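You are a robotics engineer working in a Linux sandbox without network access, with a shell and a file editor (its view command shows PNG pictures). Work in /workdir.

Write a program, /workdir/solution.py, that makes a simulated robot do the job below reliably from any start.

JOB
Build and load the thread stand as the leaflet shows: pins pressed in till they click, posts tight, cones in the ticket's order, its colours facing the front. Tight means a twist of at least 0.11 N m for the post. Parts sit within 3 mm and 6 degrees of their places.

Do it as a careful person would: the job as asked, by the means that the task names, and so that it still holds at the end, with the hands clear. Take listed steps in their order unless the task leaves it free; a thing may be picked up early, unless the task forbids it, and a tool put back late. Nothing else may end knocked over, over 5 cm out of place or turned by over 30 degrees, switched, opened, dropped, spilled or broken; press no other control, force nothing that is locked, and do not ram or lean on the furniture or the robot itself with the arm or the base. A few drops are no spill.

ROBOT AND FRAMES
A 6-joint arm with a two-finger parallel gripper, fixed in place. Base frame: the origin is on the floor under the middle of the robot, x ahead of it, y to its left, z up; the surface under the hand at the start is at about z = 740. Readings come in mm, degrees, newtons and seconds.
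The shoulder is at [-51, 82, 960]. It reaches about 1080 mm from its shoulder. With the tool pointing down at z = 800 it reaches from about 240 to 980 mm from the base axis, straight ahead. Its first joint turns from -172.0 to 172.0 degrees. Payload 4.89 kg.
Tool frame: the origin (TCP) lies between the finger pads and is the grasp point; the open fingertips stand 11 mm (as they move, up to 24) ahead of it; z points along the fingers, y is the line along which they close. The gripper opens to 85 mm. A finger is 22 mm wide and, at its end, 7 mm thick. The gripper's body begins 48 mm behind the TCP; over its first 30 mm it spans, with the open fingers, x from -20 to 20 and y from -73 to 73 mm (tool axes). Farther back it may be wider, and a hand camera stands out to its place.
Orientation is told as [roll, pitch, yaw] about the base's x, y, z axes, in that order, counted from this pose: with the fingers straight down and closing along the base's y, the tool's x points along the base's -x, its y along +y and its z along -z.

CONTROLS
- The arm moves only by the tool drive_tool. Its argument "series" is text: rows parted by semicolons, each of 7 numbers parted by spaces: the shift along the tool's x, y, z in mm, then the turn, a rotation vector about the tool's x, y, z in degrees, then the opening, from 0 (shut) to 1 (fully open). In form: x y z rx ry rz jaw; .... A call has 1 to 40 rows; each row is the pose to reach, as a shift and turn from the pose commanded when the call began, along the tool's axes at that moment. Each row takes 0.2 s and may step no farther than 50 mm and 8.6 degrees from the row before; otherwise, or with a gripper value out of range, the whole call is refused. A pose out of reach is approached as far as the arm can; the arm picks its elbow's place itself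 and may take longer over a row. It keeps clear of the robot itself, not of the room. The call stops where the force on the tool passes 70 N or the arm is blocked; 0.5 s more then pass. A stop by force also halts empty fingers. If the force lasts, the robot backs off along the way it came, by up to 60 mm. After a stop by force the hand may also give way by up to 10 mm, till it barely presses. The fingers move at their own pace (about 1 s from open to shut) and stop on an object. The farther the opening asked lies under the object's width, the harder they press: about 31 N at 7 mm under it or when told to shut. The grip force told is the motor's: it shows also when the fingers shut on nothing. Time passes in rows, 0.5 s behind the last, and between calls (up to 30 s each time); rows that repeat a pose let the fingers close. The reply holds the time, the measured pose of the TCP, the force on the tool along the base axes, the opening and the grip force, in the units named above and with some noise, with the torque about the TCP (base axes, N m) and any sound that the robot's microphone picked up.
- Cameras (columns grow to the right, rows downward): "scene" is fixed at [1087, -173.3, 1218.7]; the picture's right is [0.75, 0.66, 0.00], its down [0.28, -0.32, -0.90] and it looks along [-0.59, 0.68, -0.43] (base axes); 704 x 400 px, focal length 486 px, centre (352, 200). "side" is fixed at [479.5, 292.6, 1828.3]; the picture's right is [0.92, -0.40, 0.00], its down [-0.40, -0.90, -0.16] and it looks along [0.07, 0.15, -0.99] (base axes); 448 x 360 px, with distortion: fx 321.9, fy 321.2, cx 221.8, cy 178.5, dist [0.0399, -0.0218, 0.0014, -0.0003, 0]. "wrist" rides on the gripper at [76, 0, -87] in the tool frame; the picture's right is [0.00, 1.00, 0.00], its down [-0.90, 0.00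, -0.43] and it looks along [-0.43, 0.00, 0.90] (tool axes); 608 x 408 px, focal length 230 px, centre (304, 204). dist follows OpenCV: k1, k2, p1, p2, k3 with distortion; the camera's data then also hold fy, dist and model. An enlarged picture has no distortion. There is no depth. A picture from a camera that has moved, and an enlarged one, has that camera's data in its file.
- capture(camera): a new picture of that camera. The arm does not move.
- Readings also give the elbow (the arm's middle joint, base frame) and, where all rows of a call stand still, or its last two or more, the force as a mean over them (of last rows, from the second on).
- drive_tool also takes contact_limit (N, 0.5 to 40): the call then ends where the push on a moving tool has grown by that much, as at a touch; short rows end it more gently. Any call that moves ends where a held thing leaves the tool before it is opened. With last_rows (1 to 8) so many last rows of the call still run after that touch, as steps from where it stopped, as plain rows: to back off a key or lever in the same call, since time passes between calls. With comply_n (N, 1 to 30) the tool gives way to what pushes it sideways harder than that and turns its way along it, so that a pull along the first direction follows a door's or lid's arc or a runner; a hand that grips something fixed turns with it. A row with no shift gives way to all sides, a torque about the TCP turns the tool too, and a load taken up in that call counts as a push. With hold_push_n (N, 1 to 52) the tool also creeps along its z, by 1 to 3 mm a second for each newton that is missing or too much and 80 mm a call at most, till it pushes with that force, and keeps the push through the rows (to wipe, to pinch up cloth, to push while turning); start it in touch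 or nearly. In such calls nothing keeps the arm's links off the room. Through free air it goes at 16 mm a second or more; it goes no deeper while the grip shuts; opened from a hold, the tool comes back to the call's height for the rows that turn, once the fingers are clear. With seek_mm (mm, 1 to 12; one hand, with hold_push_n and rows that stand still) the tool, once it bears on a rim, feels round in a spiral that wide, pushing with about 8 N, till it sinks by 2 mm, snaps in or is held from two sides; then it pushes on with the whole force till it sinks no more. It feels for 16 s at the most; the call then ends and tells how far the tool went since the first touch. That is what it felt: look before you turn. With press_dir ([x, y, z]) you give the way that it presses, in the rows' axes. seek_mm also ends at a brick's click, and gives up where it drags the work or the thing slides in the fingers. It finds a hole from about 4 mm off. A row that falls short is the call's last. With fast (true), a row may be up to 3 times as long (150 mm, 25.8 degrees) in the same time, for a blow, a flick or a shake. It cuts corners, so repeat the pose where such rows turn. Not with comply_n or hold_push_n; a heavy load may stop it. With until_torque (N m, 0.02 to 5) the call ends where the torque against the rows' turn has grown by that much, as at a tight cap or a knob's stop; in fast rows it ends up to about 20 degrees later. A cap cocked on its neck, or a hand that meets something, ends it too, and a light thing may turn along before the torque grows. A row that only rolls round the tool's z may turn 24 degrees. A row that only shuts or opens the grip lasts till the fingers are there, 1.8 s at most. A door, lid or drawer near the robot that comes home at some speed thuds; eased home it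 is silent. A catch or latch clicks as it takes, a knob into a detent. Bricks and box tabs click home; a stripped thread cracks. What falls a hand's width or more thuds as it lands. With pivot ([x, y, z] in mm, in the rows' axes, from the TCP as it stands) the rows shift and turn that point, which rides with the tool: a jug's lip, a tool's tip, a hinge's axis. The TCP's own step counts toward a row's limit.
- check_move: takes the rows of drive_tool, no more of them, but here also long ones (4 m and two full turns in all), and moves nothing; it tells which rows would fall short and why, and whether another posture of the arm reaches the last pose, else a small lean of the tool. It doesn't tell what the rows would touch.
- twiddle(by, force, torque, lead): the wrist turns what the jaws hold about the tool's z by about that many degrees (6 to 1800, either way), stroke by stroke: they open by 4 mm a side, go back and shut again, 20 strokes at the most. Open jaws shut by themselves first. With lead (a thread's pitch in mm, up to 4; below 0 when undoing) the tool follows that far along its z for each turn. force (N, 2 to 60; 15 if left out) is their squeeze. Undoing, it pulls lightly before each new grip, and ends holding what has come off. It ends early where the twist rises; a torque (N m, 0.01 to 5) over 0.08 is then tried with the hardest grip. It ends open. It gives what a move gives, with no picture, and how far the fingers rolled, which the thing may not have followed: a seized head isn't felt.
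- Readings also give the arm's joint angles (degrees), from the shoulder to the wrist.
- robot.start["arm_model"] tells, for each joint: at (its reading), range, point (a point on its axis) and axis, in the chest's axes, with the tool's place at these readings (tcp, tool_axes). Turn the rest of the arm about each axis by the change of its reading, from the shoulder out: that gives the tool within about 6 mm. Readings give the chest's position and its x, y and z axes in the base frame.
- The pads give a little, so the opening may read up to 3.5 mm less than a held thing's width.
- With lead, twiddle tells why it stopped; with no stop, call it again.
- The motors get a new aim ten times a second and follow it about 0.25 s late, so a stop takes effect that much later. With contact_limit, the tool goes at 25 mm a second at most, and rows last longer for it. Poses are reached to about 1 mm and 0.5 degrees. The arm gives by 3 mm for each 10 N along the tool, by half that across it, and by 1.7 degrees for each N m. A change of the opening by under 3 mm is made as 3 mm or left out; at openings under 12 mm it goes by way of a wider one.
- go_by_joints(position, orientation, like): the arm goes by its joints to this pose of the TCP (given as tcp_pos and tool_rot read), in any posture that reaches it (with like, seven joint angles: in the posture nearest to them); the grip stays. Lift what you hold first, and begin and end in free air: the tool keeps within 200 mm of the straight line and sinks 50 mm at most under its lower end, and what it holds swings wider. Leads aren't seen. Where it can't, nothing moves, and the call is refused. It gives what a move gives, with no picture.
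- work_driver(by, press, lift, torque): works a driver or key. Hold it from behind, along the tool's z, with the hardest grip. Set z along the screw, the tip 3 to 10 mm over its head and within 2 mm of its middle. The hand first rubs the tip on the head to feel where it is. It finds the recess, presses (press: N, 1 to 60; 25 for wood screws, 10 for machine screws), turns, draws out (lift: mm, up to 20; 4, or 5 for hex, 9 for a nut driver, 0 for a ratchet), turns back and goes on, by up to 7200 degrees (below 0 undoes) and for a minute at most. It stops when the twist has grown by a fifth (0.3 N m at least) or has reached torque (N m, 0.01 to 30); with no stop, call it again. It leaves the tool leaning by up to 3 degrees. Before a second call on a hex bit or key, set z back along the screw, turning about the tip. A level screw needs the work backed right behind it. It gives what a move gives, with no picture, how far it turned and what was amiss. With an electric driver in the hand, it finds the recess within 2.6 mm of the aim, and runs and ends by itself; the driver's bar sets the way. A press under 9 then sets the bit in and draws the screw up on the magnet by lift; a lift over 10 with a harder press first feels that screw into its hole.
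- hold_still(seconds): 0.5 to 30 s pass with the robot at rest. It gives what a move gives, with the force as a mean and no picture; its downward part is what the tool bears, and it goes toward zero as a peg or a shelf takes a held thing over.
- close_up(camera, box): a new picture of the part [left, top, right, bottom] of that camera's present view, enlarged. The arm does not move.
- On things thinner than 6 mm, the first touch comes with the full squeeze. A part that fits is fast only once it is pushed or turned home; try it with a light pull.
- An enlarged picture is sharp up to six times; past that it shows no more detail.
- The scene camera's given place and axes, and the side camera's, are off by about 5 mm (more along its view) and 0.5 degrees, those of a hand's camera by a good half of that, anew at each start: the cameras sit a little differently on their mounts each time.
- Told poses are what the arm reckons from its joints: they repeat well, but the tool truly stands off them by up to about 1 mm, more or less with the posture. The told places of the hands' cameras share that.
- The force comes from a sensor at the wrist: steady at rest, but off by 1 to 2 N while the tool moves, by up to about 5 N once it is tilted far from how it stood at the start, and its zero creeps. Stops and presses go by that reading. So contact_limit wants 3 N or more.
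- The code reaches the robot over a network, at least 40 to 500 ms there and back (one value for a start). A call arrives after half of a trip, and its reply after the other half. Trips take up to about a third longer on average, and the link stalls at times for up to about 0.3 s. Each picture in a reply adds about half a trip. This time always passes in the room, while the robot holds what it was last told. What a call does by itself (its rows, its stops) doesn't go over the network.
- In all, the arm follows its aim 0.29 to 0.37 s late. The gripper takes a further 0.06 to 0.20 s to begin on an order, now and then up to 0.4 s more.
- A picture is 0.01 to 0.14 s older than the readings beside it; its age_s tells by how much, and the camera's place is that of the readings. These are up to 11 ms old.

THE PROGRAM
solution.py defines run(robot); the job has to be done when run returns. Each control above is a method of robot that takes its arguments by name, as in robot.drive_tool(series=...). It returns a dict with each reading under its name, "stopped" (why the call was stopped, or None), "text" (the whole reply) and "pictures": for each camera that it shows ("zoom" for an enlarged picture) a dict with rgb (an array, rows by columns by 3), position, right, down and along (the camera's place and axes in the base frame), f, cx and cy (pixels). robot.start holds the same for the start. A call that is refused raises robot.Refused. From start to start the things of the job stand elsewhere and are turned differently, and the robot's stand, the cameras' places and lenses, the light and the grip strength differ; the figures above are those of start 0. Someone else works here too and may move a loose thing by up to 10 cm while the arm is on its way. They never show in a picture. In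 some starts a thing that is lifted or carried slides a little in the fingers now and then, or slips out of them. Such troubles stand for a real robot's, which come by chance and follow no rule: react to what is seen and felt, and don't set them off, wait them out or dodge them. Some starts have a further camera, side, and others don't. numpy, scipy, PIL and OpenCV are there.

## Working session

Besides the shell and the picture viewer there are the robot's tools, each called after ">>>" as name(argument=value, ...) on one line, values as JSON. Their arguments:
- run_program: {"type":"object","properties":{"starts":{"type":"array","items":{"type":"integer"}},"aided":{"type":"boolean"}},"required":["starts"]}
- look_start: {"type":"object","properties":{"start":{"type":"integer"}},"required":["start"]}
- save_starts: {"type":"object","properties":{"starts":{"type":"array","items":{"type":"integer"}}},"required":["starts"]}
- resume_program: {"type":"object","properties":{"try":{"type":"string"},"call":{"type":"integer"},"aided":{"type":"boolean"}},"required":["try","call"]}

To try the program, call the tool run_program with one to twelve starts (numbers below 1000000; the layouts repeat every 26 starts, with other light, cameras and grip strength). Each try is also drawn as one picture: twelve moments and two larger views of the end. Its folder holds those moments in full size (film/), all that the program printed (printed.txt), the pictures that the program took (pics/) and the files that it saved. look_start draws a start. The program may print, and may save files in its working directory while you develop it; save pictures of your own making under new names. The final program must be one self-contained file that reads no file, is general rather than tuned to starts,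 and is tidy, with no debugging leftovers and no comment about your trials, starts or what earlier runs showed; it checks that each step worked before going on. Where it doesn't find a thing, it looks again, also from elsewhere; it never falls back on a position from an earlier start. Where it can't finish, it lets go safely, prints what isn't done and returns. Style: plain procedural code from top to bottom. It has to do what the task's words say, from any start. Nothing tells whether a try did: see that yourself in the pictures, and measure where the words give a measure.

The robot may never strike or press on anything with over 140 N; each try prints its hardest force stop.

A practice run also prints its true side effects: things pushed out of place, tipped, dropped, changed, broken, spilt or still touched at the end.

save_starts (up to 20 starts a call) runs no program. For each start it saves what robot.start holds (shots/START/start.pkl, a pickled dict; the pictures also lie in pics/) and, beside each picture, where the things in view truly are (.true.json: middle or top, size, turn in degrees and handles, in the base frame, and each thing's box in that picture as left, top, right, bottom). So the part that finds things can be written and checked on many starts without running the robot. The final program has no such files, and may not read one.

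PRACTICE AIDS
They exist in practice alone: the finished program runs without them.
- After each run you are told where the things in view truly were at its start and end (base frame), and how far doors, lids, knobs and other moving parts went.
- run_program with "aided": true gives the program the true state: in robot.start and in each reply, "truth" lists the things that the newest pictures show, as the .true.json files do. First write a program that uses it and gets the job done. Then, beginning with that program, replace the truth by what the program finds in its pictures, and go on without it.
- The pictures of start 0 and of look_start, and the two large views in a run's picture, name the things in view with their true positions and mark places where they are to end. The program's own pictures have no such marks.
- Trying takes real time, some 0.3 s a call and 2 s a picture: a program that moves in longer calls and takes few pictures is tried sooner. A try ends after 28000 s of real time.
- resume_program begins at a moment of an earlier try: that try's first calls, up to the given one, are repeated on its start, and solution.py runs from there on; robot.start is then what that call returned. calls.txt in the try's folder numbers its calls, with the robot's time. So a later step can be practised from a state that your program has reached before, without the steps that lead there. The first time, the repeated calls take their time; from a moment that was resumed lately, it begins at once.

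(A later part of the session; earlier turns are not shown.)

```bash
cd /workdir && cat src/h_handle.py
```

```text
# ---------------------------------------------------------------- taking a part that stands upright

# height: where on the part the pads pinch it; depth: how far ahead of the TCP that is;
# width: how wide it is there; open, loose: openings to approach it and to let it go;
# rise: from the grip up to free air; entry: from its place up to free air; match: least match from close by.
GRIPS = {kind: SimpleNamespace(**dict(zip("height depth width open loose rise entry match".split(), values))) for kind, values in {
    "pin": (42, 5, 12, 34, 28, 52, 40, 0.65),
    "post": (140, 4, 21.7, 44, 38, 55, 55, 0.45),
    "seat": (11.5, 18, 24.6, 46, 34, 40, 64, 0.55),
    "cone": (50, 14, 39.2, 60, 48, 50, 62, 0.5),
    "rail": (6, 20, 22, 40, 34, 40, 30, 0.25),
    "ticket": (35, 15, 2, 22, 14, 40, 20, 0.45)}.items()}


def column(pose, rise):
    return [raised(pose, by) for by in np.linspace(0, rise, 2 + int(rise / 15))]


def best_of(options):
    """The worth and the rest of the best of these (worth, ...); chance decides between near equals."""
    return max(options, key=lambda option: option[0] + state.dice.normal(0, 0.1 + 0.3 * state.setbacks), default=(-np.inf, None))


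def release_opening(kind, width):
    return max(GRIPS[kind].loose, width + 8)


def plan_place(kind, held, width, goal):
    """(worth, hand pose) of the best way to hold the part, gripped like this, at its goal."""
    options = []
    for angle in range(0, 360, {"rail": 180, "ticket": 360}.get(kind, 15)):
        pose = goal @ turn(z=angle) @ inverse(held)
        path = column(pose, GRIPS[kind].entry)
        room = clearance(path, hand_beads(release_opening(kind, width))) if all(map(reachable, path)) else -np.inf
        if room > -3:
            options.append((min(room, 12) - abs(wrap(unfold(pose)[3] - base_yaw())) / 60, pose))
    return best_of(options)


def grasp_pose(kind, pose, yaw, lean):
    return hand_pose(apply(pose, (0, 0, GRIPS[kind].height)), yaw, lean) @ shift(z=-GRIPS[kind].depth)


def plan_grasp(part, goal):
    """The hand's yaw and lean with most room, both where the part stands and where it goes; None if it has none."""
    kind, pose, grip = part["kind"], pose_of(part), GRIPS[part["kind"]]
    sight = beads(CAMERA[:3, 3] * 0.85, CAMERA[:3, 3] * 0.3 + [0, 0, grip.rise], 4) if kind in ROUND else np.zeros((0, 4))
    options = []
    for lean in (0, 7, 14, 21, 28, -10):
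        at_goal = 12 if kind == "ticket" else plan_place(kind, inverse(grasp_pose(kind, np.eye(4), 0, lean)), grip.width, goal)[0]
        for angle in range(0, 360, 15 if kind in ROUND else 180):
            yaw = angle + (base_yaw() if kind in ROUND else heading(pose[:2, 0]))
            path = column(grasp_pose(kind, pose, yaw, lean), grip.rise + 10)
            room = clearance(path, hand_beads(grip.open), [part, part["on"]]) if all(map(reachable, path)) else -1
            if room > 0:
                room = min(room, clearance(path[-2:-1], np.vstack([BODY_BEADS, sight]), [part]) + 4)
                options.append((min(room, 11) + min(at_goal, 8) - abs(lean) / 5 - abs(wrap(yaw - base_yaw())) / 90, (yaw, lean)))
    dbg("grasp", kind, *best_of(options))  #D
    return best_of(options)[1]


def locate(part):
    """Measures an upright part from close by."""
    kind, pose = part["kind"], pose_of(part)
    if kind == "rail":
        pic = wide_picture()
    else:
        pic = close_picture(apply(pose, UPRIGHT_EDGES[kind](apply(inverse(pose), hand_now()[:3, 3]))[:, :3]))
    seen, score = fit(pic, UPRIGHT_EDGES[kind], pose, 12 if kind == "rail" else 5, 0 if kind in ROUND else 2, 0.7)
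    dbg_tag("locate", kind=kind, est=seen, guess=pose)  #D
    dbg("locate", kind, score, seen[:2, 3] - pose[:2, 3], dbg_err(kind, seen))  #D
    if score < GRIPS[kind].match:
        miss(part, f"the {kind} is not where it was seen")
    return seen


def miss(part, why):
    """After a first miss the bench is looked over again; after more, the part is searched for."""
    part["misses"] = part.get("misses", 0) + 1
    if state.setbacks and part["on"] is not one("stand"):
        lose(part, pose_of(part))
    raise Trouble(why)


def pinch(part, pose, grasp, width, rise):
    """Comes down on the part that stands at this pose, shuts the fingers and lifts it."""
    kind, opening = part["kind"], state.opening
    if feel(grasp, 5.0) and hand_now()[2, 3] > grasp[2, 3] + 2.5:
        withdraw(rise)
        miss(part, f"the fingers met something on the way to the {kind}")
    held = inverse(hand_now()) @ pose
    held[1, 3] += (inverse(grasp) @ hand_now())[1, 3]
    set_opening(0.0 if width < 45 else width - 12)
    dbg("width", state.reply["grip_width"], state.reply["grasp_force"], state.reply["force"])  #D
    if abs(state.reply["grip_width"] - width) > min(3.5, width / 2):
        set_opening(opening)
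        withdraw(rise)
        miss(part, f"the fingers did not close on the {kind}")
    forget(part)
    state.held, state.opening = dict(part, on=None, pose=held, misses=0), 0.0
    move(raised(state.aim, rise), 10.0)


def take_upright(part, yaw, lean):
    kind, grip, pose = part["kind"], GRIPS[part["kind"]], pose_of(part)
    travel(raised(grasp_pose(kind, pose, yaw, lean), grip.rise), grip.open)
    seen = locate(part)
    grasp = grasp_pose(kind, seen, yaw + wrap(heading(seen[:2, 0]) - heading(pose[:2, 0])), lean)
    move(raised(grasp, grip.rise - 5))
    pinch(part, seen, grasp, grip.width, grip.rise)


# ---------------------------------------------------------------- taking a fallen part and standing it up

# Where a round part may be pinched across its axis, best first: height and width.
WAISTS = {"pin": [(35, 12), (46, 12), (23, 12), (54, 12)], "post": [(86, 14), (108, 14), (62, 14), (140, 22)],
          "seat": [(12, 25), (2.5, 44)], "cone": [(38, 40), (57, 38)]}
# From which tilt a part comes upright by itself when it is let go.
RIGHTING = {"pin": 3, "post": 3, "seat": 45, "cone": 12, "rail": 0, "ticket": 0}
# Where on the pads that may be: across, back from the tips, and how weak a hold it is.
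PAD_POINTS = ((0, 13, 0), (4.5, 6.5, 0.4), (-4.5, 6.5, 0.4), (0, 3.7, 0.6), (7.3, 3.7, 1), (-7.3, 3.7, 1))
# A flat ticket is too thin for that: it is caught by the very tips, which then rub on what it lies on.
TIP_POINTS = ((0, 3, 0), (9.5, 2.5, 0), (-9.5, 2.5, 0))
MOST_SWING = 55.0


def pinches(kind, pose):
    """The ways to pinch a part that lies like this: (point, closing direction, width, drawback)."""
    if kind == "rail":
        ways = [((x, 0, 6), axis, width, abs(x) / 40) for x in (0, -45, 45, -100, 100, -145, 145) for axis, width in (((0, 1, 0), 22), ((0, 0, 1), 12))]
    elif kind == "ticket":
        ways = [((x, 0, z), (0, 1, 0), 2, 0) for x, z in ((0, 35), (0, 13), (-18, 24), (18, 24))]
        ways += [((0, 0, z), (1, 0, 0), 60, abs(z - 36) / 10) for z in (36, 27, 12)] + [((x, 0, 24), (0, 0, 1), 48, 3) for x in (0, -18, 18)]
    else:
        level = heading(pose[2, :2]) + 90
        ways = [((0, 0, z), turn(z=level + spin)[:3, 0], width, rank) for rank, (z, width) in enumerate(WAISTS[kind]) for spin in range(0, 180, 15)]
        ways += [(MIDDLES[kind], (0, 0, 1), 69, 1)] * (kind == "pin")
    return [(apply(pose, point), side * pose[:3, :3] @ axis, width, drawback)
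            for point, axis, width, drawback in ways for side in (1, -1) if abs(pose[2, :3] @ axis) < (0.2 if kind == "ticket" and width > 2 else 0.55)]


def swing_to_stand(held):
    """How far from the vertical the hand is when the part, held like this, is upright."""
    return 180 - tilt_of(held)


def fits_goal(kind, held, width, goal):
    """Whether a fallen part, gripped like this, can go straight to its place."""
    return kind in ("pin", "ticket") and swing_to_stand(held) < MOST_SWING + 3 and plan_place(kind, held, width, goal)[1] is not None


def can_roll(held):
    """Whether the rail is held wrong side up, but square and by an end, so that it can be rolled over on the holder."""
    return held[2, 2] > -0.3 and abs(held[2, 0]) < 0.2 and abs(inverse(held)[0, 3]) > 120


def plan_rescue(part, goal, slack):
    """(hand pose, width, opening) of the best grip on a fallen part: one with room, and if possible one that can stand it up."""
    kind, pose = part["kind"], pose_of(part)
    options = []
    for (point, closing, width, drawback), lean in itertools.product(pinches(kind, pose), (0, 20, -20, 35, -35, 45, -45)):
        across = unit(np.cross(closing, (0, 0, -1)))
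        hand = shift(*point)
        hand[:3, :3] = np.column_stack([across, closing, np.cross(across, closing)])
        thin = kind == "ticket" and width > 2
        opening = min(85, width + min(slack, 10 if thin else slack))
        shut, spread = finger_beads(width), hand_beads(opening)
        for x, z, weakness in TIP_POINTS if thin else PAD_POINTS:
            grasp = hand @ turn(y=lean) @ shift(-x, 0, z - finger_length(width))
            eased = raised(grasp, 3.5 * thin)
            room = clearance([eased], shut, [part], TABLE) if reachable(grasp) and reachable(raised(grasp, 90)) else -1
            room = min(room, clearance(column(eased, 90), spread, (), TABLE)) if room > 0 else room
            if room > 0:
                held = inverse(grasp) @ pose
                tilt_left = max(0, swing_to_stand(held) - MOST_SWING)
                ease = 3 * min(room + thin, 2) + 0.4 * min(clearance(column(raised(grasp, 8), 80), spread, [part], TABLE), 10)
                gain = 6 if tilt_left <= RIGHTING[kind] else 6 * can_roll(held) if kind == "rail" else -tilt_left / 20
                worth = ease + gain - drawback - weakness - abs(lean) / 50 - 6 * abs(closing[2])
                options.append((worth + state.dice.normal(0, 0.3 * state.setbacks), (grasp, width, opening)))
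    options.sort(key=lambda option: -option[0])
    return best_of([(worth + 4 * fits_goal(kind, inverse(plan[0]) @ pose, plan[1], goal), plan) for worth, plan in options[:16]])[1]


def lay_flat(part):
    """Sets a pin's or the ticket's pose level on what it lies on, if it does lie level."""
    kind, pose = part["kind"], pose_of(part)
    if kind in ("pin", "ticket") and abs(tilt_of(pose) - 90) < 5 and (kind == "pin" or abs(pose[2, 0]) < 0.09):
        flat = shift(*apply(pose, MIDDLES[kind])) @ turn(z=heading(pose[:2, 2]) - 90) @ turn(x=-90) @ turn(z=180 * (pose[2, 1] > 0)) @ shift(*-MIDDLES[kind])
        gaps = gap_to_all(apply(flat, MIDDLES[kind] + [(0, 0, -15), (0, 0, 15)]) + [0, 0, 2], [part]) - 2 - (6 if kind == "pin" else 1)
        if np.abs(gaps).max() < 3 and np.ptp(gaps) < 0.5:
            part["pose"] = raised(flat, -gaps.mean())


def plan_shove(part):
    """The hand's poses at the start and end of a push that takes the part to where there is more room; None if there is none."""
    kind = part["kind"]
    spheres = beads_at(pose_of(part), PART_BEADS[kind])
    middle, options = spheres[:, :3].mean(0), []
    for angle, length in itertools.product(range(0, 360, 10), (20, 40) if kind == "ticket" else (20, 40, 80, 130)):
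        way = turn(z=angle + heading(pose_of(part)[:2, 2 if kind in ROUND else 0]))[:3, 0]
        gaps = gap_to_things(spheres[:, :3] + [0, 0, 4] + np.outer(np.linspace(10, length, 6), way)[:, None], [part], 30.0) - spheres[:, 3]
        rear = spheres[np.argmin(spheres[:, :3] @ way - spheres[:, 3])]
        if gaps.min() < -2 or on_bench(middle + length * way) < -20:
            continue
        for twisted, aside in itertools.product((90, -90, 0, 180), (0, 6, -6)):
            tips = middle + [0, 0, 7] if kind == "ticket" else rear[:3] - way * (rear[3] + (12 if twisted % 180 else 16))
            start = hand_pose(tips + aside * np.cross(way, (0, 0, 1)), heading(way) + twisted) @ shift(z=2.5 - finger_length(0))
            path = column(start, 60) + between(start, shift(*way * (length + 5)) @ start, 15)
            room = clearance(path, hand_beads(0), [part], TABLE)
            if room > 0 and all(map(reachable, path)):
                options.append((gaps[-1].mean() + min(room, 3) - length / 60 - abs(aside) / 10, (start, path[-1])))
    return best_of(options)[1]


def shove(part, start, end):
    """Pushes a part from behind; the ticket is drawn along under the fingertips."""
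    dbg("shove", start[:3, 3], end[:3, 3])  #D
    travel(raised(start, 60), 0.0)
    lose(dict(part, misses=0), shift(*(end - start)[:3, 3]) @ pose_of(part))
    forget(part)
    if part["kind"] == "ticket":
        feel(raised(start, -12), 4.0, 2.0)
        drive([state.aim] * 5 + between(state.aim, raised(end, height_over(start)), 1.3), hold_push_n=6)
    elif not feel(start, 5.0):
        feel(end, 8.0)
    withdraw(30)


def take_fallen(part, goal):
    """Tells whether the part is then held so that it can go straight to its place. One that is hard to get at is first pushed free."""
    lay_flat(part)
    plan = plan_rescue(part, goal, 16) or plan_rescue(part, goal, 8)
    push = plan_shove(part) if plan is None or part.get("misses", 0) > 1 else None
    if push:
        shove(part, *push)
        return False
    if plan is None:
        raise Failure(f"the fallen {part['kind']} lies where the fingers cannot get at it")
    grasp, width, opening = plan
    dbg("rescue", part["kind"], tilt_of(pose_of(part)), pose_of(part)[2, [1, 3]], "swing", 180 - tilt_of(grasp), swing_to_stand(inverse(grasp) @ pose_of(part)), width, (inverse(grasp) @ pose_of(part))[:3, 3])  #D
    travel(raised(grasp, 50), opening)
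    pinch(part, pose_of(part), grasp, width, 50)
    return fits_goal(part["kind"], state.held["pose"], width, goal)


def on_bench(point):
    """How far this point lies within the area over which the job's things were spread."""
    return cv2.pointPolygonTest(state.bench, (float(point[0]), float(point[1])), True)


def free_spots(size):
    """Places on the table with this much room round them, or nearly; near ones first."""
    spots = [apply(base_pose(), (u, v, -BASE_HEIGHT)) for u in range(-550, 450, 20) for v in range(-250, 250, 20)]
    spots = np.array([spot for spot in spots if on_bench(spot) > 30])
    worth = gap_to_things(spots, most=size) - np.linalg.norm(spots - state.aim[:3, 3], axis=1) / 25
    chosen = []
    for spot in spots[np.argsort(-worth)]:
        if len(chosen) < 14 and all(np.linalg.norm(spot - other) > 45 for other in chosen):
            chosen.append(spot)
    return chosen


def plan_rest(up, spots, opening, most_swing):
    """The hand's pose that rests the held part on one of these spots, with this side as near to the top as may be."""
    kind, held = state.held["kind"], state.held["pose"]
    swing, axes = np.degrees(np.arccos(np.clip(-up[2], -1, 1))), [unit(np.cross(up, (0, 0, -1)))]
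    if swing > 150:
        axes = [side * np.eye(3)[int(kind != "rail")] for side in (1, -1)]
    lay = kind == "pin" or (kind in ("post", "cone") and swing - MOST_SWING > RIGHTING[kind])
    swing = np.clip(swing - 90 * lay, -most_swing, most_swing)
    body, hand = beads_at(held, PART_BEADS[kind]), hand_beads(opening)
    options = []
    for spot, axis, yaw in itertools.product(spots, axes, range(0, 360, 20 if len(spots) > 1 else 5)):
        pose = hand_pose((0, 0, 0), yaw) @ turn(*swing * axis)
        height = max(spot[2] - lowest(beads_at(pose, body)), TABLE + 2 - lowest(beads_at(pose, hand)))
        pose = shift(*(spot - apply(pose @ held, MIDDLES[kind]))[:2], height) @ pose
        retakes = [hand_pose(spot + [0, 0, 43], heading(-side * (pose @ held)[:2, 2]), side * 45) for side in (1, -1)] if lay else [pose]
        retakes = list(filter(reachable, retakes))
        if retakes and all(map(reachable, column(pose, 110))):
            room = clearance(column(pose, 60) + retakes[:1] + [pose @ shift(z=-35)], hand, table=0)
            inside = min(0, *(on_bench(bead) for bead in apply(pose, body[[0, -1], :3]))) * (len(spots) > 1)
            if room > 2:
                options.append((min(room, 25) + min(clearance([pose], body, table=0), 45) + inside + spot[2] - lowest(beads_at(pose, body)), pose))
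    dbg("rest", kind, lay, swing, len(options), best_of(options)[0])  #D
    return best_of(options)[1]


def set_down():
    """Stands the held part on a free spot, or lays it there to be taken anew; the ticket is laid face up."""
    part, pose = state.held, None
    kind, held = part["kind"], part["pose"]
    opening = min(85, state.reply["grip_width"] + (22 if kind in ROUND else 12))
    up = -held[:3, 1] if kind == "ticket" else held[:3, 2]
    if kind == "rail":
        pose = plan_rest(up, [apply(pose_of(one("holder")), (0, 0, height_of("holder")))], opening, 72) if can_roll(held) else None
        up = min((side * face for face in held[:3, 1:3].T for side in (1, -1)), key=lambda face: face[2])
    if pose is None:
        pose = plan_rest(up, free_spots(90.0), opening, 70 if kind == "ticket" else MOST_SWING)
    if pose is None:
        raise Failure(f"there is no room to set the {kind} down")
    dbg("set down", kind, tilt_of(pose @ held), apply(inverse(base_pose()), pose[:3, 3]))  #D
    travel(raised(pose, 45))
    feel(raised(pose, -min(10, lowest(beads_at(pose, hand_beads(opening))) - TABLE - 2)), 4.0, 2.0)
    dbg("touch", hand_now()[2, 3] - pose[2, 3])  #D
    lose(part, hand_now() @ held)
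    set_opening(opening)
    move(within_reach(state.aim @ shift(z=-35)), 15.0)
```

```bash
cd /workdir && cat src/a_core.py src/b_models.py
```

```text
"""Builds and loads the thread stand: pins, posts, cone seats, cones, guide rail, ticket."""
import itertools
from types import SimpleNamespace

import cv2
import numpy as np
from scipy.optimize import least_squares, linear_sum_assignment
from scipy.spatial.transform import Rotation

TABLE = 740.0

# What the program knows: the robot's last reply and aim, the camera's mount, the things.
state = SimpleNamespace()


class Trouble(Exception):
    """A step did not work out, but may be tried again."""


class Failure(Exception):
    """The job cannot be finished."""


# ---------------------------------------------------------------- poses (4 x 4, mm)

def shift(x=0.0, y=0.0, z=0.0):
    pose = np.eye(4)
    pose[:3, 3] = x, y, z
    return pose


def turn(x=0.0, y=0.0, z=0.0):
    pose = np.eye(4)
    pose[:3, :3] = Rotation.from_rotvec([x, y, z], degrees=True).as_matrix()
    return pose


def twist(six):
    return shift(*six[:3]) @ turn(*six[3:])


def untwist(pose):
    return np.r_[pose[:3, 3], Rotation.from_matrix(pose[:3, :3]).as_rotvec(degrees=True)]


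def inverse(pose):
    return np.linalg.inv(pose)


def apply(pose, points):
    return np.asarray(points, float) @ pose[:3, :3].T + pose[:3, 3]


def heading(vector):
    return np.degrees(np.arctan2(vector[1], vector[0]))


def wrap(angle):
    return (angle + 180) % 360 - 180


def apart(a, b):
    return np.hypot(*(a[:2, 3] - b[:2, 3]))


def tilt_of(pose):
    return np.degrees(np.arccos(np.clip(pose[2, 2], -1, 1)))


def unit(vector):
    return vector / max(np.linalg.norm(vector), 1e-9)


# ---------------------------------------------------------------- pictures

def develop(shot, mount):
    told = shift(*shot["position"])
    told[:3, :3] = np.column_stack([shot["right"], shot["down"], shot["along"]])
    return dict(told=told, eye=told @ mount, f=shot["f"], centre=np.array([shot["cx"], shot["cy"]]) - 0.5,
                log=np.log(shot["rgb"].astype(np.float32) + 20), clear=np.ones(shot["rgb"].shape[:2], np.float32))


def project(pic, points):
    local = apply(inverse(pic["eye"]), points)
    return pic["centre"] + pic["f"] * local[..., :2] / np.maximum(local[..., 2:], 1.0)


def sample(image, pixels):
    """The image at these pixels; NaN outside of it."""
    grid = pixels.reshape(-1, pixels.shape[-2], 2).astype(np.float32)
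    values = np.concatenate([cv2.remap(image, grid[i:i + 30000], None, cv2.INTER_LINEAR, borderValue=(np.nan,) * 3)
                             for i in range(0, len(grid), 30000)])
    return values.reshape(pixels.shape[:-1] + image.shape[2:])


# ---------------------------------------------------------------- edge models
# A model is an array of edge samples: point, tangent, and by how much the log colour
# on the tangent's left (the inside of a ring or outline) exceeds that on its right.
# A contrast of zero stands for an edge of either sense, as on shiny metal.

def edge_rows(points, tangents, contrast):
    return np.hstack([points, np.broadcast_to(tangents, points.shape), np.broadcast_to(contrast, points.shape)])


def line(a, b, contrast, count=8):
    a, b = np.array(a, float), np.array(b, float)
    return edge_rows(a + np.outer((np.arange(count) + 0.5) / count, b - a), (b - a) / np.linalg.norm(b - a), contrast)


def ring(radius, z, contrast, count=20, x=0.0, y=0.0, facing=0.0, span=360.0):
    a = np.radians(facing + span * ((np.arange(count) + 0.5) / count - 0.5))
    points = np.column_stack([x + radius * np.cos(a), y + radius * np.sin(a), 0 * a + z])
    return edge_rows(points, np.column_stack([-np.sin(a), np.cos(a), 0 * a]), contrast)


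def flanks(eye, r0, z0, r1, z1, contrast, count=8, x=0.0, y=0.0):
    """The two sides of an upright round body, as seen from eye."""
    facing = np.arctan2(eye[1] - y, eye[0] - x)
    level = r0 + (r1 - r0) * (eye[2] - z0) / (z1 - z0)
    spread = np.arccos(np.clip(level / max(np.hypot(eye[0] - x, eye[1] - y), 1.0), -0.9, 0.9))
    ends = [[(x + r * np.cos(a), y + r * np.sin(a), z) for r, z in ((r0, z0), (r1, z1))]
            for a in (facing + spread, facing - spread)]
    return np.vstack([line(*ends[0], contrast, count), line(*ends[1][::-1], contrast, count)])


def outline(eye, x0, x1, y0, y1, top, foot, contrast, pitch=10.0):
    """A box's outline: sides that face the eye count at the height foot, the others at top."""
    sides = [((x0, y0), (x1, y0), eye[1] < y0), ((x1, y0), (x1, y1), eye[0] > x1),
             ((x1, y1), (x0, y1), eye[1] > y1), ((x0, y1), (x0, y0), eye[0] < x0)]
    return np.vstack([line((*a, foot if near else top), (*b, foot if near else top), contrast,
                           int(np.clip(np.hypot(b[0] - a[0], b[1] - a[1]) / pitch, 6, 16))) for a, b, near in sides])


def moved_model(model, pose):
    """The model of a thing that stands at this pose in another frame."""
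    def edges(eye):
        rows = model(apply(inverse(pose), eye))
        return np.hstack([apply(pose, rows[:, :3]), rows[:, 3:6] @ pose[:3, :3].T, rows[:, 6:]])
    return edges


def lay_out(pic, model, pose):
    """A model's points, their pixels, the edges' normals in the picture, and the contrasts."""
    rows = model(apply(inverse(pose), pic["eye"][:3, 3]))
    pixels = project(pic, apply(pose, rows[:, :3]))
    along = project(pic, apply(pose, rows[:, :3] + 0.1 * rows[:, 3:6])) - pixels
    normals = along[:, ::-1] * [1, -1] / np.maximum(np.linalg.norm(along, axis=1, keepdims=True), 1e-9)
    return rows[:, :3], pixels, normals, rows[:, 6:]


def strength(image, pixels, normals, contrast, width):
    """The colour step across each edge sample, as a share of the step expected."""
    step = np.nan_to_num(sample(image, pixels + width * normals) - sample(image, pixels - width * normals))
    size = (contrast ** 2).sum(-1)
    return np.where(size > 0, (step * contrast).sum(-1) / np.maximum(size, 1e-9), np.linalg.norm(step, axis=-1) / 0.2)


def agreement(image, pixels, normals, contrast, width):
    return np.clip(strength(image, pixels, normals, contrast, width), -1, 1)


def pixel_size(pic, pose):
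    return max(apply(inverse(pic["eye"]), pose[:3, 3])[2], 60.0) / pic["f"]


def search(pic, model, pose, reach, swing=0.0, step=1.0):
    """The best match among poses up to reach mm and swing degrees from this one, in its own plane."""
    width = max(1.2, step / pixel_size(pic, pose))
    image = cv2.GaussianBlur(pic["log"], (0, 0), 0.5 * width)
    ticks = np.arange(-reach, reach + step / 2, step)
    offsets = np.array([(x, y, 0) for x in ticks for y in ticks])
    extent = np.linalg.norm(lay_out(pic, model, pose)[0][:, :2], axis=1).max()
    best = (-1.0, pose)
    for angle in np.linspace(-swing, swing, 1 + 2 * int(np.ceil(np.radians(swing) * extent / step / 1.5))):
        turned = pose @ turn(z=angle)
        points, _, normals, contrast = lay_out(pic, model, turned)
        scores = agreement(image, project(pic, apply(turned, points + offsets[:, None])), normals, contrast, width).mean(1)
        if scores.max() > best[0]:
            best = (scores.max(), turned @ shift(*offsets[scores.argmax()]))
    return best[1], best[0]


def snap(pic, model, pose, reach):
    """Model points with the edge pixels found within reach mm of them, their normals and weights."""
    points, pixels, normals, contrast = lay_out(pic, model, pose)
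    half = max(2.0, reach / pixel_size(pic, pose))
    ticks = np.arange(-half, half + 0.1, 0.25)
    image = cv2.GaussianBlur(pic["log"], (0, 0), 0.8)
    slope = strength(image, pixels + ticks[:, None, None] * normals, normals, contrast, 1.0)
    peak = slope.argmax(0)
    weights = np.clip(slope.max(0) * 1.5, 0, 1) * (peak > 0) * (peak < len(ticks) - 1) * (sample(pic["clear"], pixels) > 0.5)
    return points, pixels + ticks[peak, None] * normals, normals, weights


def refine(pics, model, pose, slack, reach=1.5):
    """Fit a pose to the edges. slack: how far it may shift and turn along its own six axes."""
    slack = np.array(slack, float)
    free = np.flatnonzero(slack)
    change = np.zeros(6)

    def misfit(values):
        change[free] = values
        moved = pose @ twist(change)
        return np.concatenate([weights * ((project(pic, apply(moved, points)) - pixels) * normals).sum(1)
                               for pic, (points, pixels, normals, weights) in zip(pics, found)] + [values / slack[free]])

    for near in (reach, reach / 2, reach / 3):
        found = [snap(pic, model, pose @ twist(change), near) for pic in pics]
        change[free] = least_squares(misfit, change[free].copy(), loss="soft_l1", f_scale=0.5).x
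    return pose @ twist(change)


def match(pic, model, pose):
    """The share of a model's edges that the picture shows at this pose; hidden ones count less."""
    _, pixels, normals, contrast = lay_out(pic, model, pose)
    width = max(1.5, 0.6 / pixel_size(pic, pose))
    shown = sample(pic["clear"], pixels) > 0.5
    scores = agreement(cv2.GaussianBlur(pic["log"], (0, 0), 0.5 * width), pixels, normals, contrast, width)
    return scores[shown].sum() / (shown.sum() + 0.3 * (~shown).sum())


def fit(pic, model, pose, reach, swing=0.0, step=1.0):
    pose, _ = search(pic, model, pose, reach, swing, step)
    pose = refine([pic], model, pose, (5, 5, 0, 0, 0, swing), 1.5 * step)
    return pose, match(pic, model, pose)
# ---------------------------------------------------------------- the things of the job
# A thing's origin is the middle of its foot, its -y side is its front. The base's origin
# lies on its top, amid the holes.

BRIGHT = np.array([0.2, 0.2, 0.2])
WOOD = np.array([0.25, 0.05, -0.15])
PURPLE = np.array([-0.15, -0.35, 0.05])
EITHER = np.zeros(3)

ROUND = ("pin", "post", "seat", "cone")
BASE_HEIGHT = 20.0
HOLES = (-93.0, -31.0, 31.0, 93.0)
STUDS = (-148.0, 148.0)
SLOT = -46.0
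HOLDER_PINS = [shift(x, -30, 14) for x in (75, 25, -25, -75)]
HOLDER_POSTS = [shift(x, 30, 4) for x in (60, -60)]
LEAFLET_LEAN = 30.0


def hole_edges(eye):
    return ring(3.9, -0.8, -1.5 * BRIGHT, 16)


def base_edges(eye):
    return np.vstack([outline(eye, -170, 170, -58, 40, 0, 0, BRIGHT),
                      outline(eye, -35.6, 35.6, SLOT - 7, SLOT + 7, 14, 0, 2 * PURPLE - BRIGHT)])


def holder_edges(eye):
    return outline(eye, -100, 100, -52, 52, 26, 26, WOOD)


def stand_edges(eye):
    return outline(eye, -40, 40, -20, 20, 8, 8, WOOD, 6)


def racked_ticket_edges(eye):
    """The ticket's stand, which holds it to within a millimetre."""
    return np.vstack([outline(eye, -40, 40, -20, 20, 0, 0, WOOD, 5), outline(eye, -35.6, 35.6, -7, 7, 14, 14, EITHER, 8)])


def leaflet_edges(eye):
    up = np.array([0, np.sin(np.radians(LEAFLET_LEAN)), np.cos(np.radians(LEAFLET_LEAN))])
    left, right = np.array([-215, 0, 1.0]), np.array([215, 0, 1.0])
    return np.vstack([line(left, right, BRIGHT, 24), line(right, right + 120 * up, BRIGHT), line(left + 120 * up, left, BRIGHT)])


def pin_edges(eye):
    return np.vstack([ring(3, 69, EITHER, 10), flanks(eye, 6, 14, 6, 58, EITHER), ring(6, 12, EITHER, 8, facing=heading(eye), span=170)])


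def post_edges(eye):
    return np.vstack([ring(2.2, 165, EITHER, 10), ring(10.8, 149, EITHER, 20), flanks(eye, 7, 30, 7, 120, EITHER)])


def seat_edges(eye):
    return np.vstack([ring(22, 0, -BRIGHT, 12, facing=heading(eye), span=170), ring(22, 4, -BRIGHT, 12, facing=heading(eye) + 180, span=170),
                      ring(6.8, 22, -0.3 * BRIGHT, 8)])


def cone_edges(eye):
    return np.vstack([ring(5, 85, -2 * BRIGHT, 12), ring(8, 85, BRIGHT, 12), flanks(eye, 22, 6, 17.7, 70, EITHER, 6)])


def eyelet_edges(eye):
    return np.vstack([ring(5.5, 12.5, BRIGHT - PURPLE, 8, x) for x in HOLES])


def rail_edges(eye):
    return np.vstack([outline(eye, -163, 163, -11, 11, 12, 0, PURPLE), eyelet_edges(eye)])


# ---------------------------------------------------------------- the shapes of the parts and of the hand

def lathe(*profile):
    """The corners of a convex round piece with this profile of (radius, z)."""
    return np.vstack([ring(radius, z, EITHER, 24)[:, :3] for radius, z in profile])


def brick(half_x, half_y, z0, z1):
    return np.array([(x, y, z) for x in (-half_x, half_x) for y in (-half_y, half_y) for z in (z0, z1)], float)


def beads(a, b, radius):
    """Spheres (x, y, z, radius) that fill a rod from a to b."""
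    count = 1 + int(np.ceil(np.linalg.norm(np.subtract(b, a)) / radius / 1.3))
    return [(*point, radius) for point in np.linspace(a, b, count)]


def wreath(radius, z, size, count):
    return [(*row[:3], size) for row in ring(radius - size, z, EITHER, count)]


# The convex pieces that make up each part's outline; of a cone, only the thread counts.
PIECES = {"pin": [lathe((2.5, 0), (3.5, 2), (3.5, 12)), lathe((6, 12), (6, 58), (3, 69))],
          "post": [lathe((7, 0), (7, 132)), lathe((11, 132), (11, 149)), lathe((4, 149), (4, 158), (2.2, 165))],
          "seat": [lathe((22, 0), (22, 4.5)), lathe((12.5, 4), (12.5, 18), (9.5, 22))],
          "cone": [lathe((22, 5), (17.7, 73))],
          "rail": [brick(163, 11, 0, 12)],
          "ticket": [brick(30, 1, 0, 48)]}

MIDDLES = {kind: (np.vstack(pieces).min(0) + np.vstack(pieces).max(0)) / 2 for kind, pieces in PIECES.items()}

PART_BEADS = {"pin": np.array(beads((0, 0, 17), (0, 0, 56), 6) + [(0, 0, 3.5, 3.5), (0, 0, 65.5, 3.5)]),
              "post": np.array(beads((0, 0, 7), (0, 0, 132), 7) + beads((0, 0, 138), (0, 0, 143), 11) + [(0, 0, 162, 3)]),
              "seat": np.array(wreath(22, 2.2, 2.2, 16) + wreath(11.5, 18, 4, 8)),
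              "cone": np.array(wreath(23.5, 3, 3, 16) + beads((0, 0, 24), (0, 0, 45), 20) + wreath(18, 69, 4, 12) + [(0, 0, 77, 8)]),
              "rail": np.array([(x, y, 6, 6) for x in np.linspace(-157, 157, 21) for y in (-5, 5)]),
              "ticket": np.array([(x, 0, z, 1) for x in np.linspace(-29, 29, 7) for z in np.linspace(1, 47, 6)])}


def silhouette(kind, eye):
    """The edges of a part's outline as seen from eye, however it lies."""
    ahead = unit(MIDDLES[kind] - eye)
    right = unit(np.cross(ahead, (0.3, 0.5, 0.81)))

    def flat(points):
        return (1000 * (points - eye) @ np.column_stack([right, np.cross(right, ahead)]) / ((points - eye) @ ahead)[:, None]).astype(np.float32)

    loops = [piece[cv2.convexHull(flat(piece), returnPoints=False)[:, 0]] for piece in PIECES[kind]]
    pitch = np.ptp(np.vstack(loops), axis=0).max() / 25
    rows = []
    for loop in loops:
        sides = np.roll(loop, -1, 0) - loop
        ends = np.cumsum(np.linalg.norm(sides, axis=1))
        marks = np.arange(pitch / 2, ends[-1], pitch)
        index = np.searchsorted(ends, marks)
        tangents = sides[index] / np.linalg.norm(sides[index], axis=1, keepdims=True)
        points = loop[index] + sides[index] - tangents * (ends[index] - marks)[:, None]
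        others = [flat(other) for other in loops if other is not loop]
        free = [all(cv2.pointPolygonTest(other, point.tolist(), True) < -0.5 for other in others) for point in flat(points)]
        rows.append(edge_rows(points, tangents, EITHER)[free])
    return np.vstack(rows)


def finger_beads(opening):
    angle = np.arctan2(37, 44) - np.arcsin((opening / 2 - 5.7) / np.hypot(37, 44))
    c, s = np.cos(angle), np.sin(angle)
    knuckle = np.array([opening / 2 + 7.5, -77 + 37 * s + 44 * c])
    elbow = np.array([30.6 + 31.5 * c + 6.1 * s, -83 + 31.5 * s - 6.1 * c])
    heel = knuckle + [18, -6.5]
    links = [(knuckle + [-3.7, 41], knuckle + [-3.7, 10], 3.7, 11), (knuckle + [1, 36], knuckle, 4, 8), (knuckle, heel, 6, 13.5),
             (heel, elbow, 6, 10), (elbow, (30.6, -83), 6, 10), (knuckle, (13.2, -77), 6, 19.5)]
    return np.array([bead for a, b, radius, half in links for x in (radius - half, half - radius) for side in (-1, 1)
                     for bead in beads((x, side * a[0], a[1]), (x, side * b[0], b[1]), radius)])


def finger_length(opening):
    """How far the fingertips stand ahead of the TCP."""
    return finger_beads(opening)[0, 2] + 3.7


BODY_BEADS = np.array(beads((0, 0, -112), (0, 0, -190), 39) + beads((0, 0, -210), (0, 0, -250), 55)
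                      + beads((0, -22, -85), (0, 22, -85), 21) + beads((0, -10, -66), (0, 10, -66), 18)
                      + beads((84, 0, -98), (38, 0, -122), 18) + beads((-42, 0, -92), (-42, 0, -108), 21))


def hand_beads(opening):
    return np.vstack([finger_beads(opening), BODY_BEADS])
```

```bash
cd /workdir && cat src/c_detect.py src/d_world.py
```

```text
# ---------------------------------------------------------------- finding things in wide pictures

CELL = 2.0
CAMERA = shift(76, 0, -87) @ turn(y=-25.47) @ turn(z=90)


def cover_hand(pic, opening):
    """Notes which pixels show the room and not the hand."""
    clear = np.ones(pic["log"].shape[:2], np.uint8)
    for bead in np.vstack([finger_beads(opening), [(0, 0, -66, 20), (0, -15, -66, 20), (0, 15, -66, 20)]]):
        local = apply(inverse(CAMERA), bead[:3])
        if local[2] > 20:
            middle = pic["centre"] + pic["f"] * local[:2] / local[2]
            size = pic["f"] * (bead[3] + 2) * np.linalg.norm(local) / local[2] ** 2
            cv2.circle(clear, tuple(int(v) for v in middle), int(size), 0, -1)
    pic["clear"] = clear.astype(np.float32)


def in_view(pic, points):
    """Whether the picture shows these places well: steeply from above and not behind the hand."""
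    away = points - pic["eye"][:3, 3]
    steep = np.linalg.norm(away[..., :2], axis=-1) < -1.2 * away[..., 2]
    return steep & (sample(pic["clear"], project(pic, points)) > 0.99)


def plan_view(pic, z):
    """The picture laid flat on the level z: each cell's place, colour against the table's, and validity."""
    ticks = np.arange(-1.2, 1.2, CELL / (pic["eye"][2, 3] - TABLE)) * (pic["eye"][2, 3] - TABLE)
    x, y = np.meshgrid(ticks + pic["eye"][0, 3], ticks + pic["eye"][1, 3])
    places = np.dstack([x, y, 0 * x + z])
    valid = in_view(pic, places)
    colours = np.nan_to_num(sample(pic["log"], project(pic, places)))
    if "table" not in pic:
        shown = colours[valid]
        pic["table"] = np.median(shown[shown.mean(1) < np.percentile(shown.mean(1), 70)], axis=0)
    return places, (colours - pic["table"]) * valid[..., None], valid


def is_white(tint):
    return (tint.min(-1) > 0.25) & (np.ptp(tint, axis=-1) < 0.3)


def is_wood(tint):
    return (tint[..., 0] - tint[..., 1] > 0.15) & (tint[..., 1] - tint[..., 2] > 0.1) & (tint[..., 1] - tint[..., 2] < 0.62)


def is_purple(tint):
    return (tint[..., 2] - tint[..., 1] > 0.28) & (tint[..., 0] - tint[..., 1] > 0.08)


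def is_black(tint):
    return (tint.max(-1) < -0.3) & (np.ptp(tint, axis=-1) < 0.25)


def peaks(scores, least, spacing):
    """Rows and columns of the local maxima over least, best first."""
    scores, found = scores.copy(), []
    while scores.max() > least and len(found) < 8:
        row, column = np.unravel_index(scores.argmax(), scores.shape)
        found.append((row, column))
        cv2.circle(scores, (int(column), int(row)), int(spacing / CELL), -1.0, -1)
    return found


def disc_mean(image, outer, inner=-1.0):
    ticks = np.arange(-int(outer / CELL) - 1, int(outer / CELL) + 2) * CELL
    radius = np.hypot(*np.meshgrid(ticks, ticks))
    kernel = ((radius <= outer) & (radius > inner)).astype(np.float32)
    return cv2.filter2D(image.astype(np.float32), -1, kernel / kernel.sum())


def find_boxes(pic, colour, z, length, width, least):
    """Rough poses of rectangles of this colour and size on the level z."""
    places, tint, _ = plan_view(pic, z)
    mask = colour(tint).astype(np.float32)
    size = len(mask)
    inner = (int(length / CELL) | 1, int(width / CELL) | 1)
    outer = (inner[0] + 8, inner[1] + 8)
    rim = np.prod(outer) / np.prod(inner)
    best, angles = np.zeros_like(mask), np.zeros_like(mask)
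    for angle in np.arange(0, 180, 3.0 if length > 300 else 6.0):
        rotation = cv2.getRotationMatrix2D((size / 2, size / 2), angle, 1)
        turned = cv2.warpAffine(mask, rotation, (size, size))
        within = cv2.blur(turned, inner)
        scores = within - (rim * cv2.blur(turned, outer) - within) / (rim - 1)
        scores = cv2.warpAffine(scores, rotation, (size, size), flags=cv2.WARP_INVERSE_MAP | cv2.INTER_LINEAR)
        angles[scores > best] = angle
        best = np.maximum(best, scores)
    return [shift(*places[cell][:2], TABLE) @ turn(z=angles[cell]) for cell in peaks(best, least, length / 2)]


def find_bases(pic):
    return [shift(z=BASE_HEIGHT) @ pose @ turn(z=way) @ shift(y=9)
            for pose in find_boxes(pic, is_white, TABLE + BASE_HEIGHT, 340, 98, 0.45) for way in (0, 180)]


def find_holders(pic):
    return find_boxes(pic, is_wood, TABLE + 26, 200, 104, 0.45)


def find_stands(pic):
    return find_boxes(pic, is_wood, TABLE + 8, 80, 40, 0.35)


def find_rails(pic):
    return find_boxes(pic, is_purple, TABLE + 9, 326, 24, 0.45)


def find_seats(pic):
    places, tint, _ = plan_view(pic, TABLE + 4)
    black = is_black(tint)
    return [shift(*places[cell][:2], TABLE) for cell in peaks(disc_mean(black, 21) - disc_mean(black, 32, 25), 0.5, 35)]


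def find_cones(pic):
    places, tint, _ = plan_view(pic, TABLE + 85)
    light = tint.min(-1)
    tube = disc_mean(light, 8, 5)
    scores = np.minimum(tube - disc_mean(light, 3), tube - disc_mean(light, 15, 10)) * (disc_mean(np.ptp(tint, axis=-1), 17, 10) > 0.15)
    return [shift(*places[cell][:2], TABLE) for cell in peaks(scores, 0.15, 35)]


def find_leaflets(pic):
    return [search(pic, leaflet_edges, pose_of(one("base")) @ shift(0, 240, -BASE_HEIGHT), 180, 40, 6.0)[0]]


# kind: how many there are, rough finder, edge model, search swing in degrees, least match
KINDS = {"base": (1, find_bases, base_edges, 3, 0.74),
         "leaflet": (1, find_leaflets, leaflet_edges, 3, 0.5),
         "holder": (1, find_holders, holder_edges, 5, 0.62),
         "stand": (1, find_stands, stand_edges, 8, 0.62),
         "rail": (1, find_rails, rail_edges, 3, 0.7),
         "seat": (4, find_seats, seat_edges, 0, 0.7),
         "cone": (4, find_cones, cone_edges, 0, 0.68)}

LOOSE = ["holder", "stand", "rail", "seat", "cone"]


def chroma(colour):
    """A colour for comparing: its hue and saturation count more than its lightness."""
    return colour - 0.6 * colour.mean()


def thread_colour(pic, pose):
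    points = np.vstack([ring(radius, 73, EITHER)[:, :3] for radius in (11, 13, 15)])
    return chroma(np.nanmedian(sample(pic["log"], project(pic, apply(pose, points))), axis=0) - pic["table"])


def patch_colours(pic, pose):
    """The four colours, from left to right, on the front of a ticket at this pose; None if it shows none."""
    def seen(points):
        return sample(pic["log"], project(pic, apply(pose, points)))

    paper = np.percentile(seen([(x, -1, 35) for x in range(-27, 28, 3)]), 70, axis=0)
    colours = [np.median(seen([(x + dx, -1, z) for dx in (-2.5, 0, 2.5) for z in (21, 24, 27)]), axis=0) - paper for x in (-21, -7, 7, 21)]
    return [chroma(colour) for colour in colours] if sum(np.ptp(colour) > 0.2 for colour in colours) >= 3 else None


def pair_up(wanted, seen):
    """For each wanted colour, the index of the seen colour that goes with it."""
    return list(linear_sum_assignment(np.nan_to_num([[((a - b) ** 2).sum() for b in seen] for a in wanted]))[1])


def in_order(colours):
    return colours is not None and pair_up(state.order, colours) == [0, 1, 2, 3]


def detect(pic, kind):
    """The things of this kind that a wide picture shows."""
    _, finder, model, swing, least = KINDS[kind]
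    fits = [fit(pic, model, pose, 10 if swing else 6, swing, 2.0) for pose in finder(pic)]
    return [dict(kind=kind, on=None, pose=pose, match=score, colour=thread_colour(pic, pose) if kind == "cone" else None)
            for pose, score in fits if score > least]
# ---------------------------------------------------------------- the things as known, and the room they leave
# A thing is a dict: its kind, what it is on (None for the table), and its pose there.

def rod(radius, z0, z1, x=0.0):
    return shift(x=x, z=(z0 + z1) / 2), (radius, radius, (z1 - z0) / 2), radius


def block(half_x, half_y, z0, z1, y=0.0):
    return shift(y=y, z=(z0 + z1) / 2), (half_x, half_y, (z1 - z0) / 2), 0.0


SOLIDS = {"base": [block(170, 49, -20, 0, -9), block(36, 7, 0, 14, SLOT), rod(4, 0, 12, STUDS[0]), rod(4, 0, 12, STUDS[1])],
          "leaflet": [(turn(x=-LEAFLET_LEAN) @ shift(0, 21, 12), (216, 21, 14), 0.0), (turn(x=-LEAFLET_LEAN) @ shift(0, 20, 163), (217, 22, 139), 0.0),
                      block(217, 70, 0, 90, 125)],
          "holder": [block(100, 52, 0, 26)],
          "stand": [block(40, 20, 0, 8), block(36, 7, 0, 22)],
          "ticket": [block(30, 1, 0, 48)],
          "rail": [block(163, 11, 0, 12)],
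          "pin": [rod(6, 0, 69)],
          "post": [rod(7, 0, 150), rod(11, 132, 149), rod(4, 149, 165)],
          "seat": [rod(22, 0, 5), rod(12.5, 0, 22)],
          "cone": [rod(23.5, 0, 8), rod(22, 0, 35), rod(20, 0, 73), rod(9, 0, 85)]}


def height_of(kind):
    return max(place[2, 3] + half[2] for place, half, _ in SOLIDS[kind])


def pose_of(thing):
    return thing["pose"] if thing["on"] is None else pose_of(thing["on"]) @ thing["pose"]


def one(kind):
    return next((thing for thing in state.things if thing["kind"] == kind), None)


def installed(kind):
    return [thing for thing in state.things if thing["kind"] == kind and thing["on"] is one("base")]


def waiting(kind):
    return [thing for thing in state.things if thing["kind"] == kind and thing["on"] is not one("base")]


def forget(thing):
    state.things = [other for other in state.things if other is not thing]


def lose(part, pose):
    """Notes that a part has to be searched for, near this pose."""
    forget(part)
    state.held, state.lost = None, dict(part, on=None, pose=pose)


def distance(solid, pose, points):
    place, half, rounding = solid
    beyond = np.abs(apply(inverse(pose @ place), points)) - half
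    flat = beyond[:, :2] + rounding
    flat = np.linalg.norm(np.maximum(flat, 0), axis=1) + np.minimum(flat.max(1), 0) - rounding
    return np.hypot(np.maximum(flat, 0), np.maximum(beyond[:, 2], 0)) + np.minimum(np.maximum(flat, beyond[:, 2]), 0)


def gap_to_things(points, ignore=(), most=100.0):
    """How far these points are from the known things, up to most."""
    flat = points.reshape(-1, 3)
    low, high = flat.min(0), flat.max(0)
    gaps = np.full(len(flat), most)
    for thing in state.things:
        if not any(thing is other for other in ignore):
            for solid in SOLIDS[thing["kind"]]:
                middle = apply(pose_of(thing), solid[0][:3, 3])
                if np.linalg.norm(middle - np.clip(middle, low, high)) < np.linalg.norm(solid[1]) + most:
                    gaps = np.minimum(gaps, distance(solid, pose_of(thing), flat))
    return gaps.reshape(points.shape[:-1])


def gap_to_all(points, ignore=(), most=100.0):
    return np.minimum(gap_to_things(points, ignore, most), points[..., 2] - TABLE)


def beads_at(pose, spheres):
    return np.column_stack([apply(pose, spheres[:, :3]), spheres[:, 3]])


def lowest(spheres):
    return (spheres[:, 2] - spheres[:, 3]).min()


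def clearance(poses, spheres, ignore=(), table=TABLE - 8):
    """The least room left between the things and the wrist with these spheres of the hand, at these poses."""
    spheres = np.vstack([beads_at(pose, spheres) for pose in poses] + [wrist_beads(pose) for pose in poses])
    return (np.minimum(gap_to_things(spheres[:, :3], ignore), spheres[:, 2] - table) - spheres[:, 3]).min()


def moving_beads(opening):
    """The hand with what it holds."""
    if state.held is None:
        return hand_beads(opening)
    return np.vstack([hand_beads(opening), beads_at(state.held["pose"], PART_BEADS[state.held["kind"]] + [0, 0, 0, 4])])


def on_base(pose):
    x, y, _ = apply(inverse(pose_of(one("base"))), pose[:3, 3])
    return abs(x) < 175 and -63 < y < 45


def share_in_view(pic, thing):
    return in_view(pic, apply(thing["pose"], lay_out(pic, KINDS[thing["kind"]][2], thing["pose"])[0])).mean()


def take_stock(pics, kinds):
    """Brings the known things up to date with these wide pictures."""
    for kind in kinds:
        room = KINDS[kind][0] - (len(installed(kind)) if kind != "base" else 0)
        old = [thing for thing in state.things if thing["kind"] == kind and thing["on"] is None]
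        found = []
        for new in sorted((new for pic in pics if room for new in detect(pic, kind)), key=lambda new: -new["match"]):
            if (kind == "base" or not on_base(new["pose"])) and all(apart(new["pose"], other["pose"]) > 30 for other in found):
                found.append(new)
        found = found[:room]
        missed = [thing for thing in old if all(apart(thing["pose"], new["pose"]) > 30 for new in found)]
        missed.sort(key=lambda thing: max(share_in_view(pic, thing) for pic in pics))
        if KINDS[kind][0] == 1 and old and found:
            renew(old[0], found[0]["pose"])
        else:
            state.things = [thing for thing in state.things if not any(thing is other for other in old)]
            state.things += found + missed[:room - len(found)]


def renew(thing, pose):
    """Gives a known thing a newly seen pose, keeping which side is its front."""
    if thing["kind"] not in ("base", "leaflet") and pose[:3, 0] @ thing["pose"][:3, 0] < 0:
        pose = pose @ turn(z=180)
    thing["pose"] = pose
```

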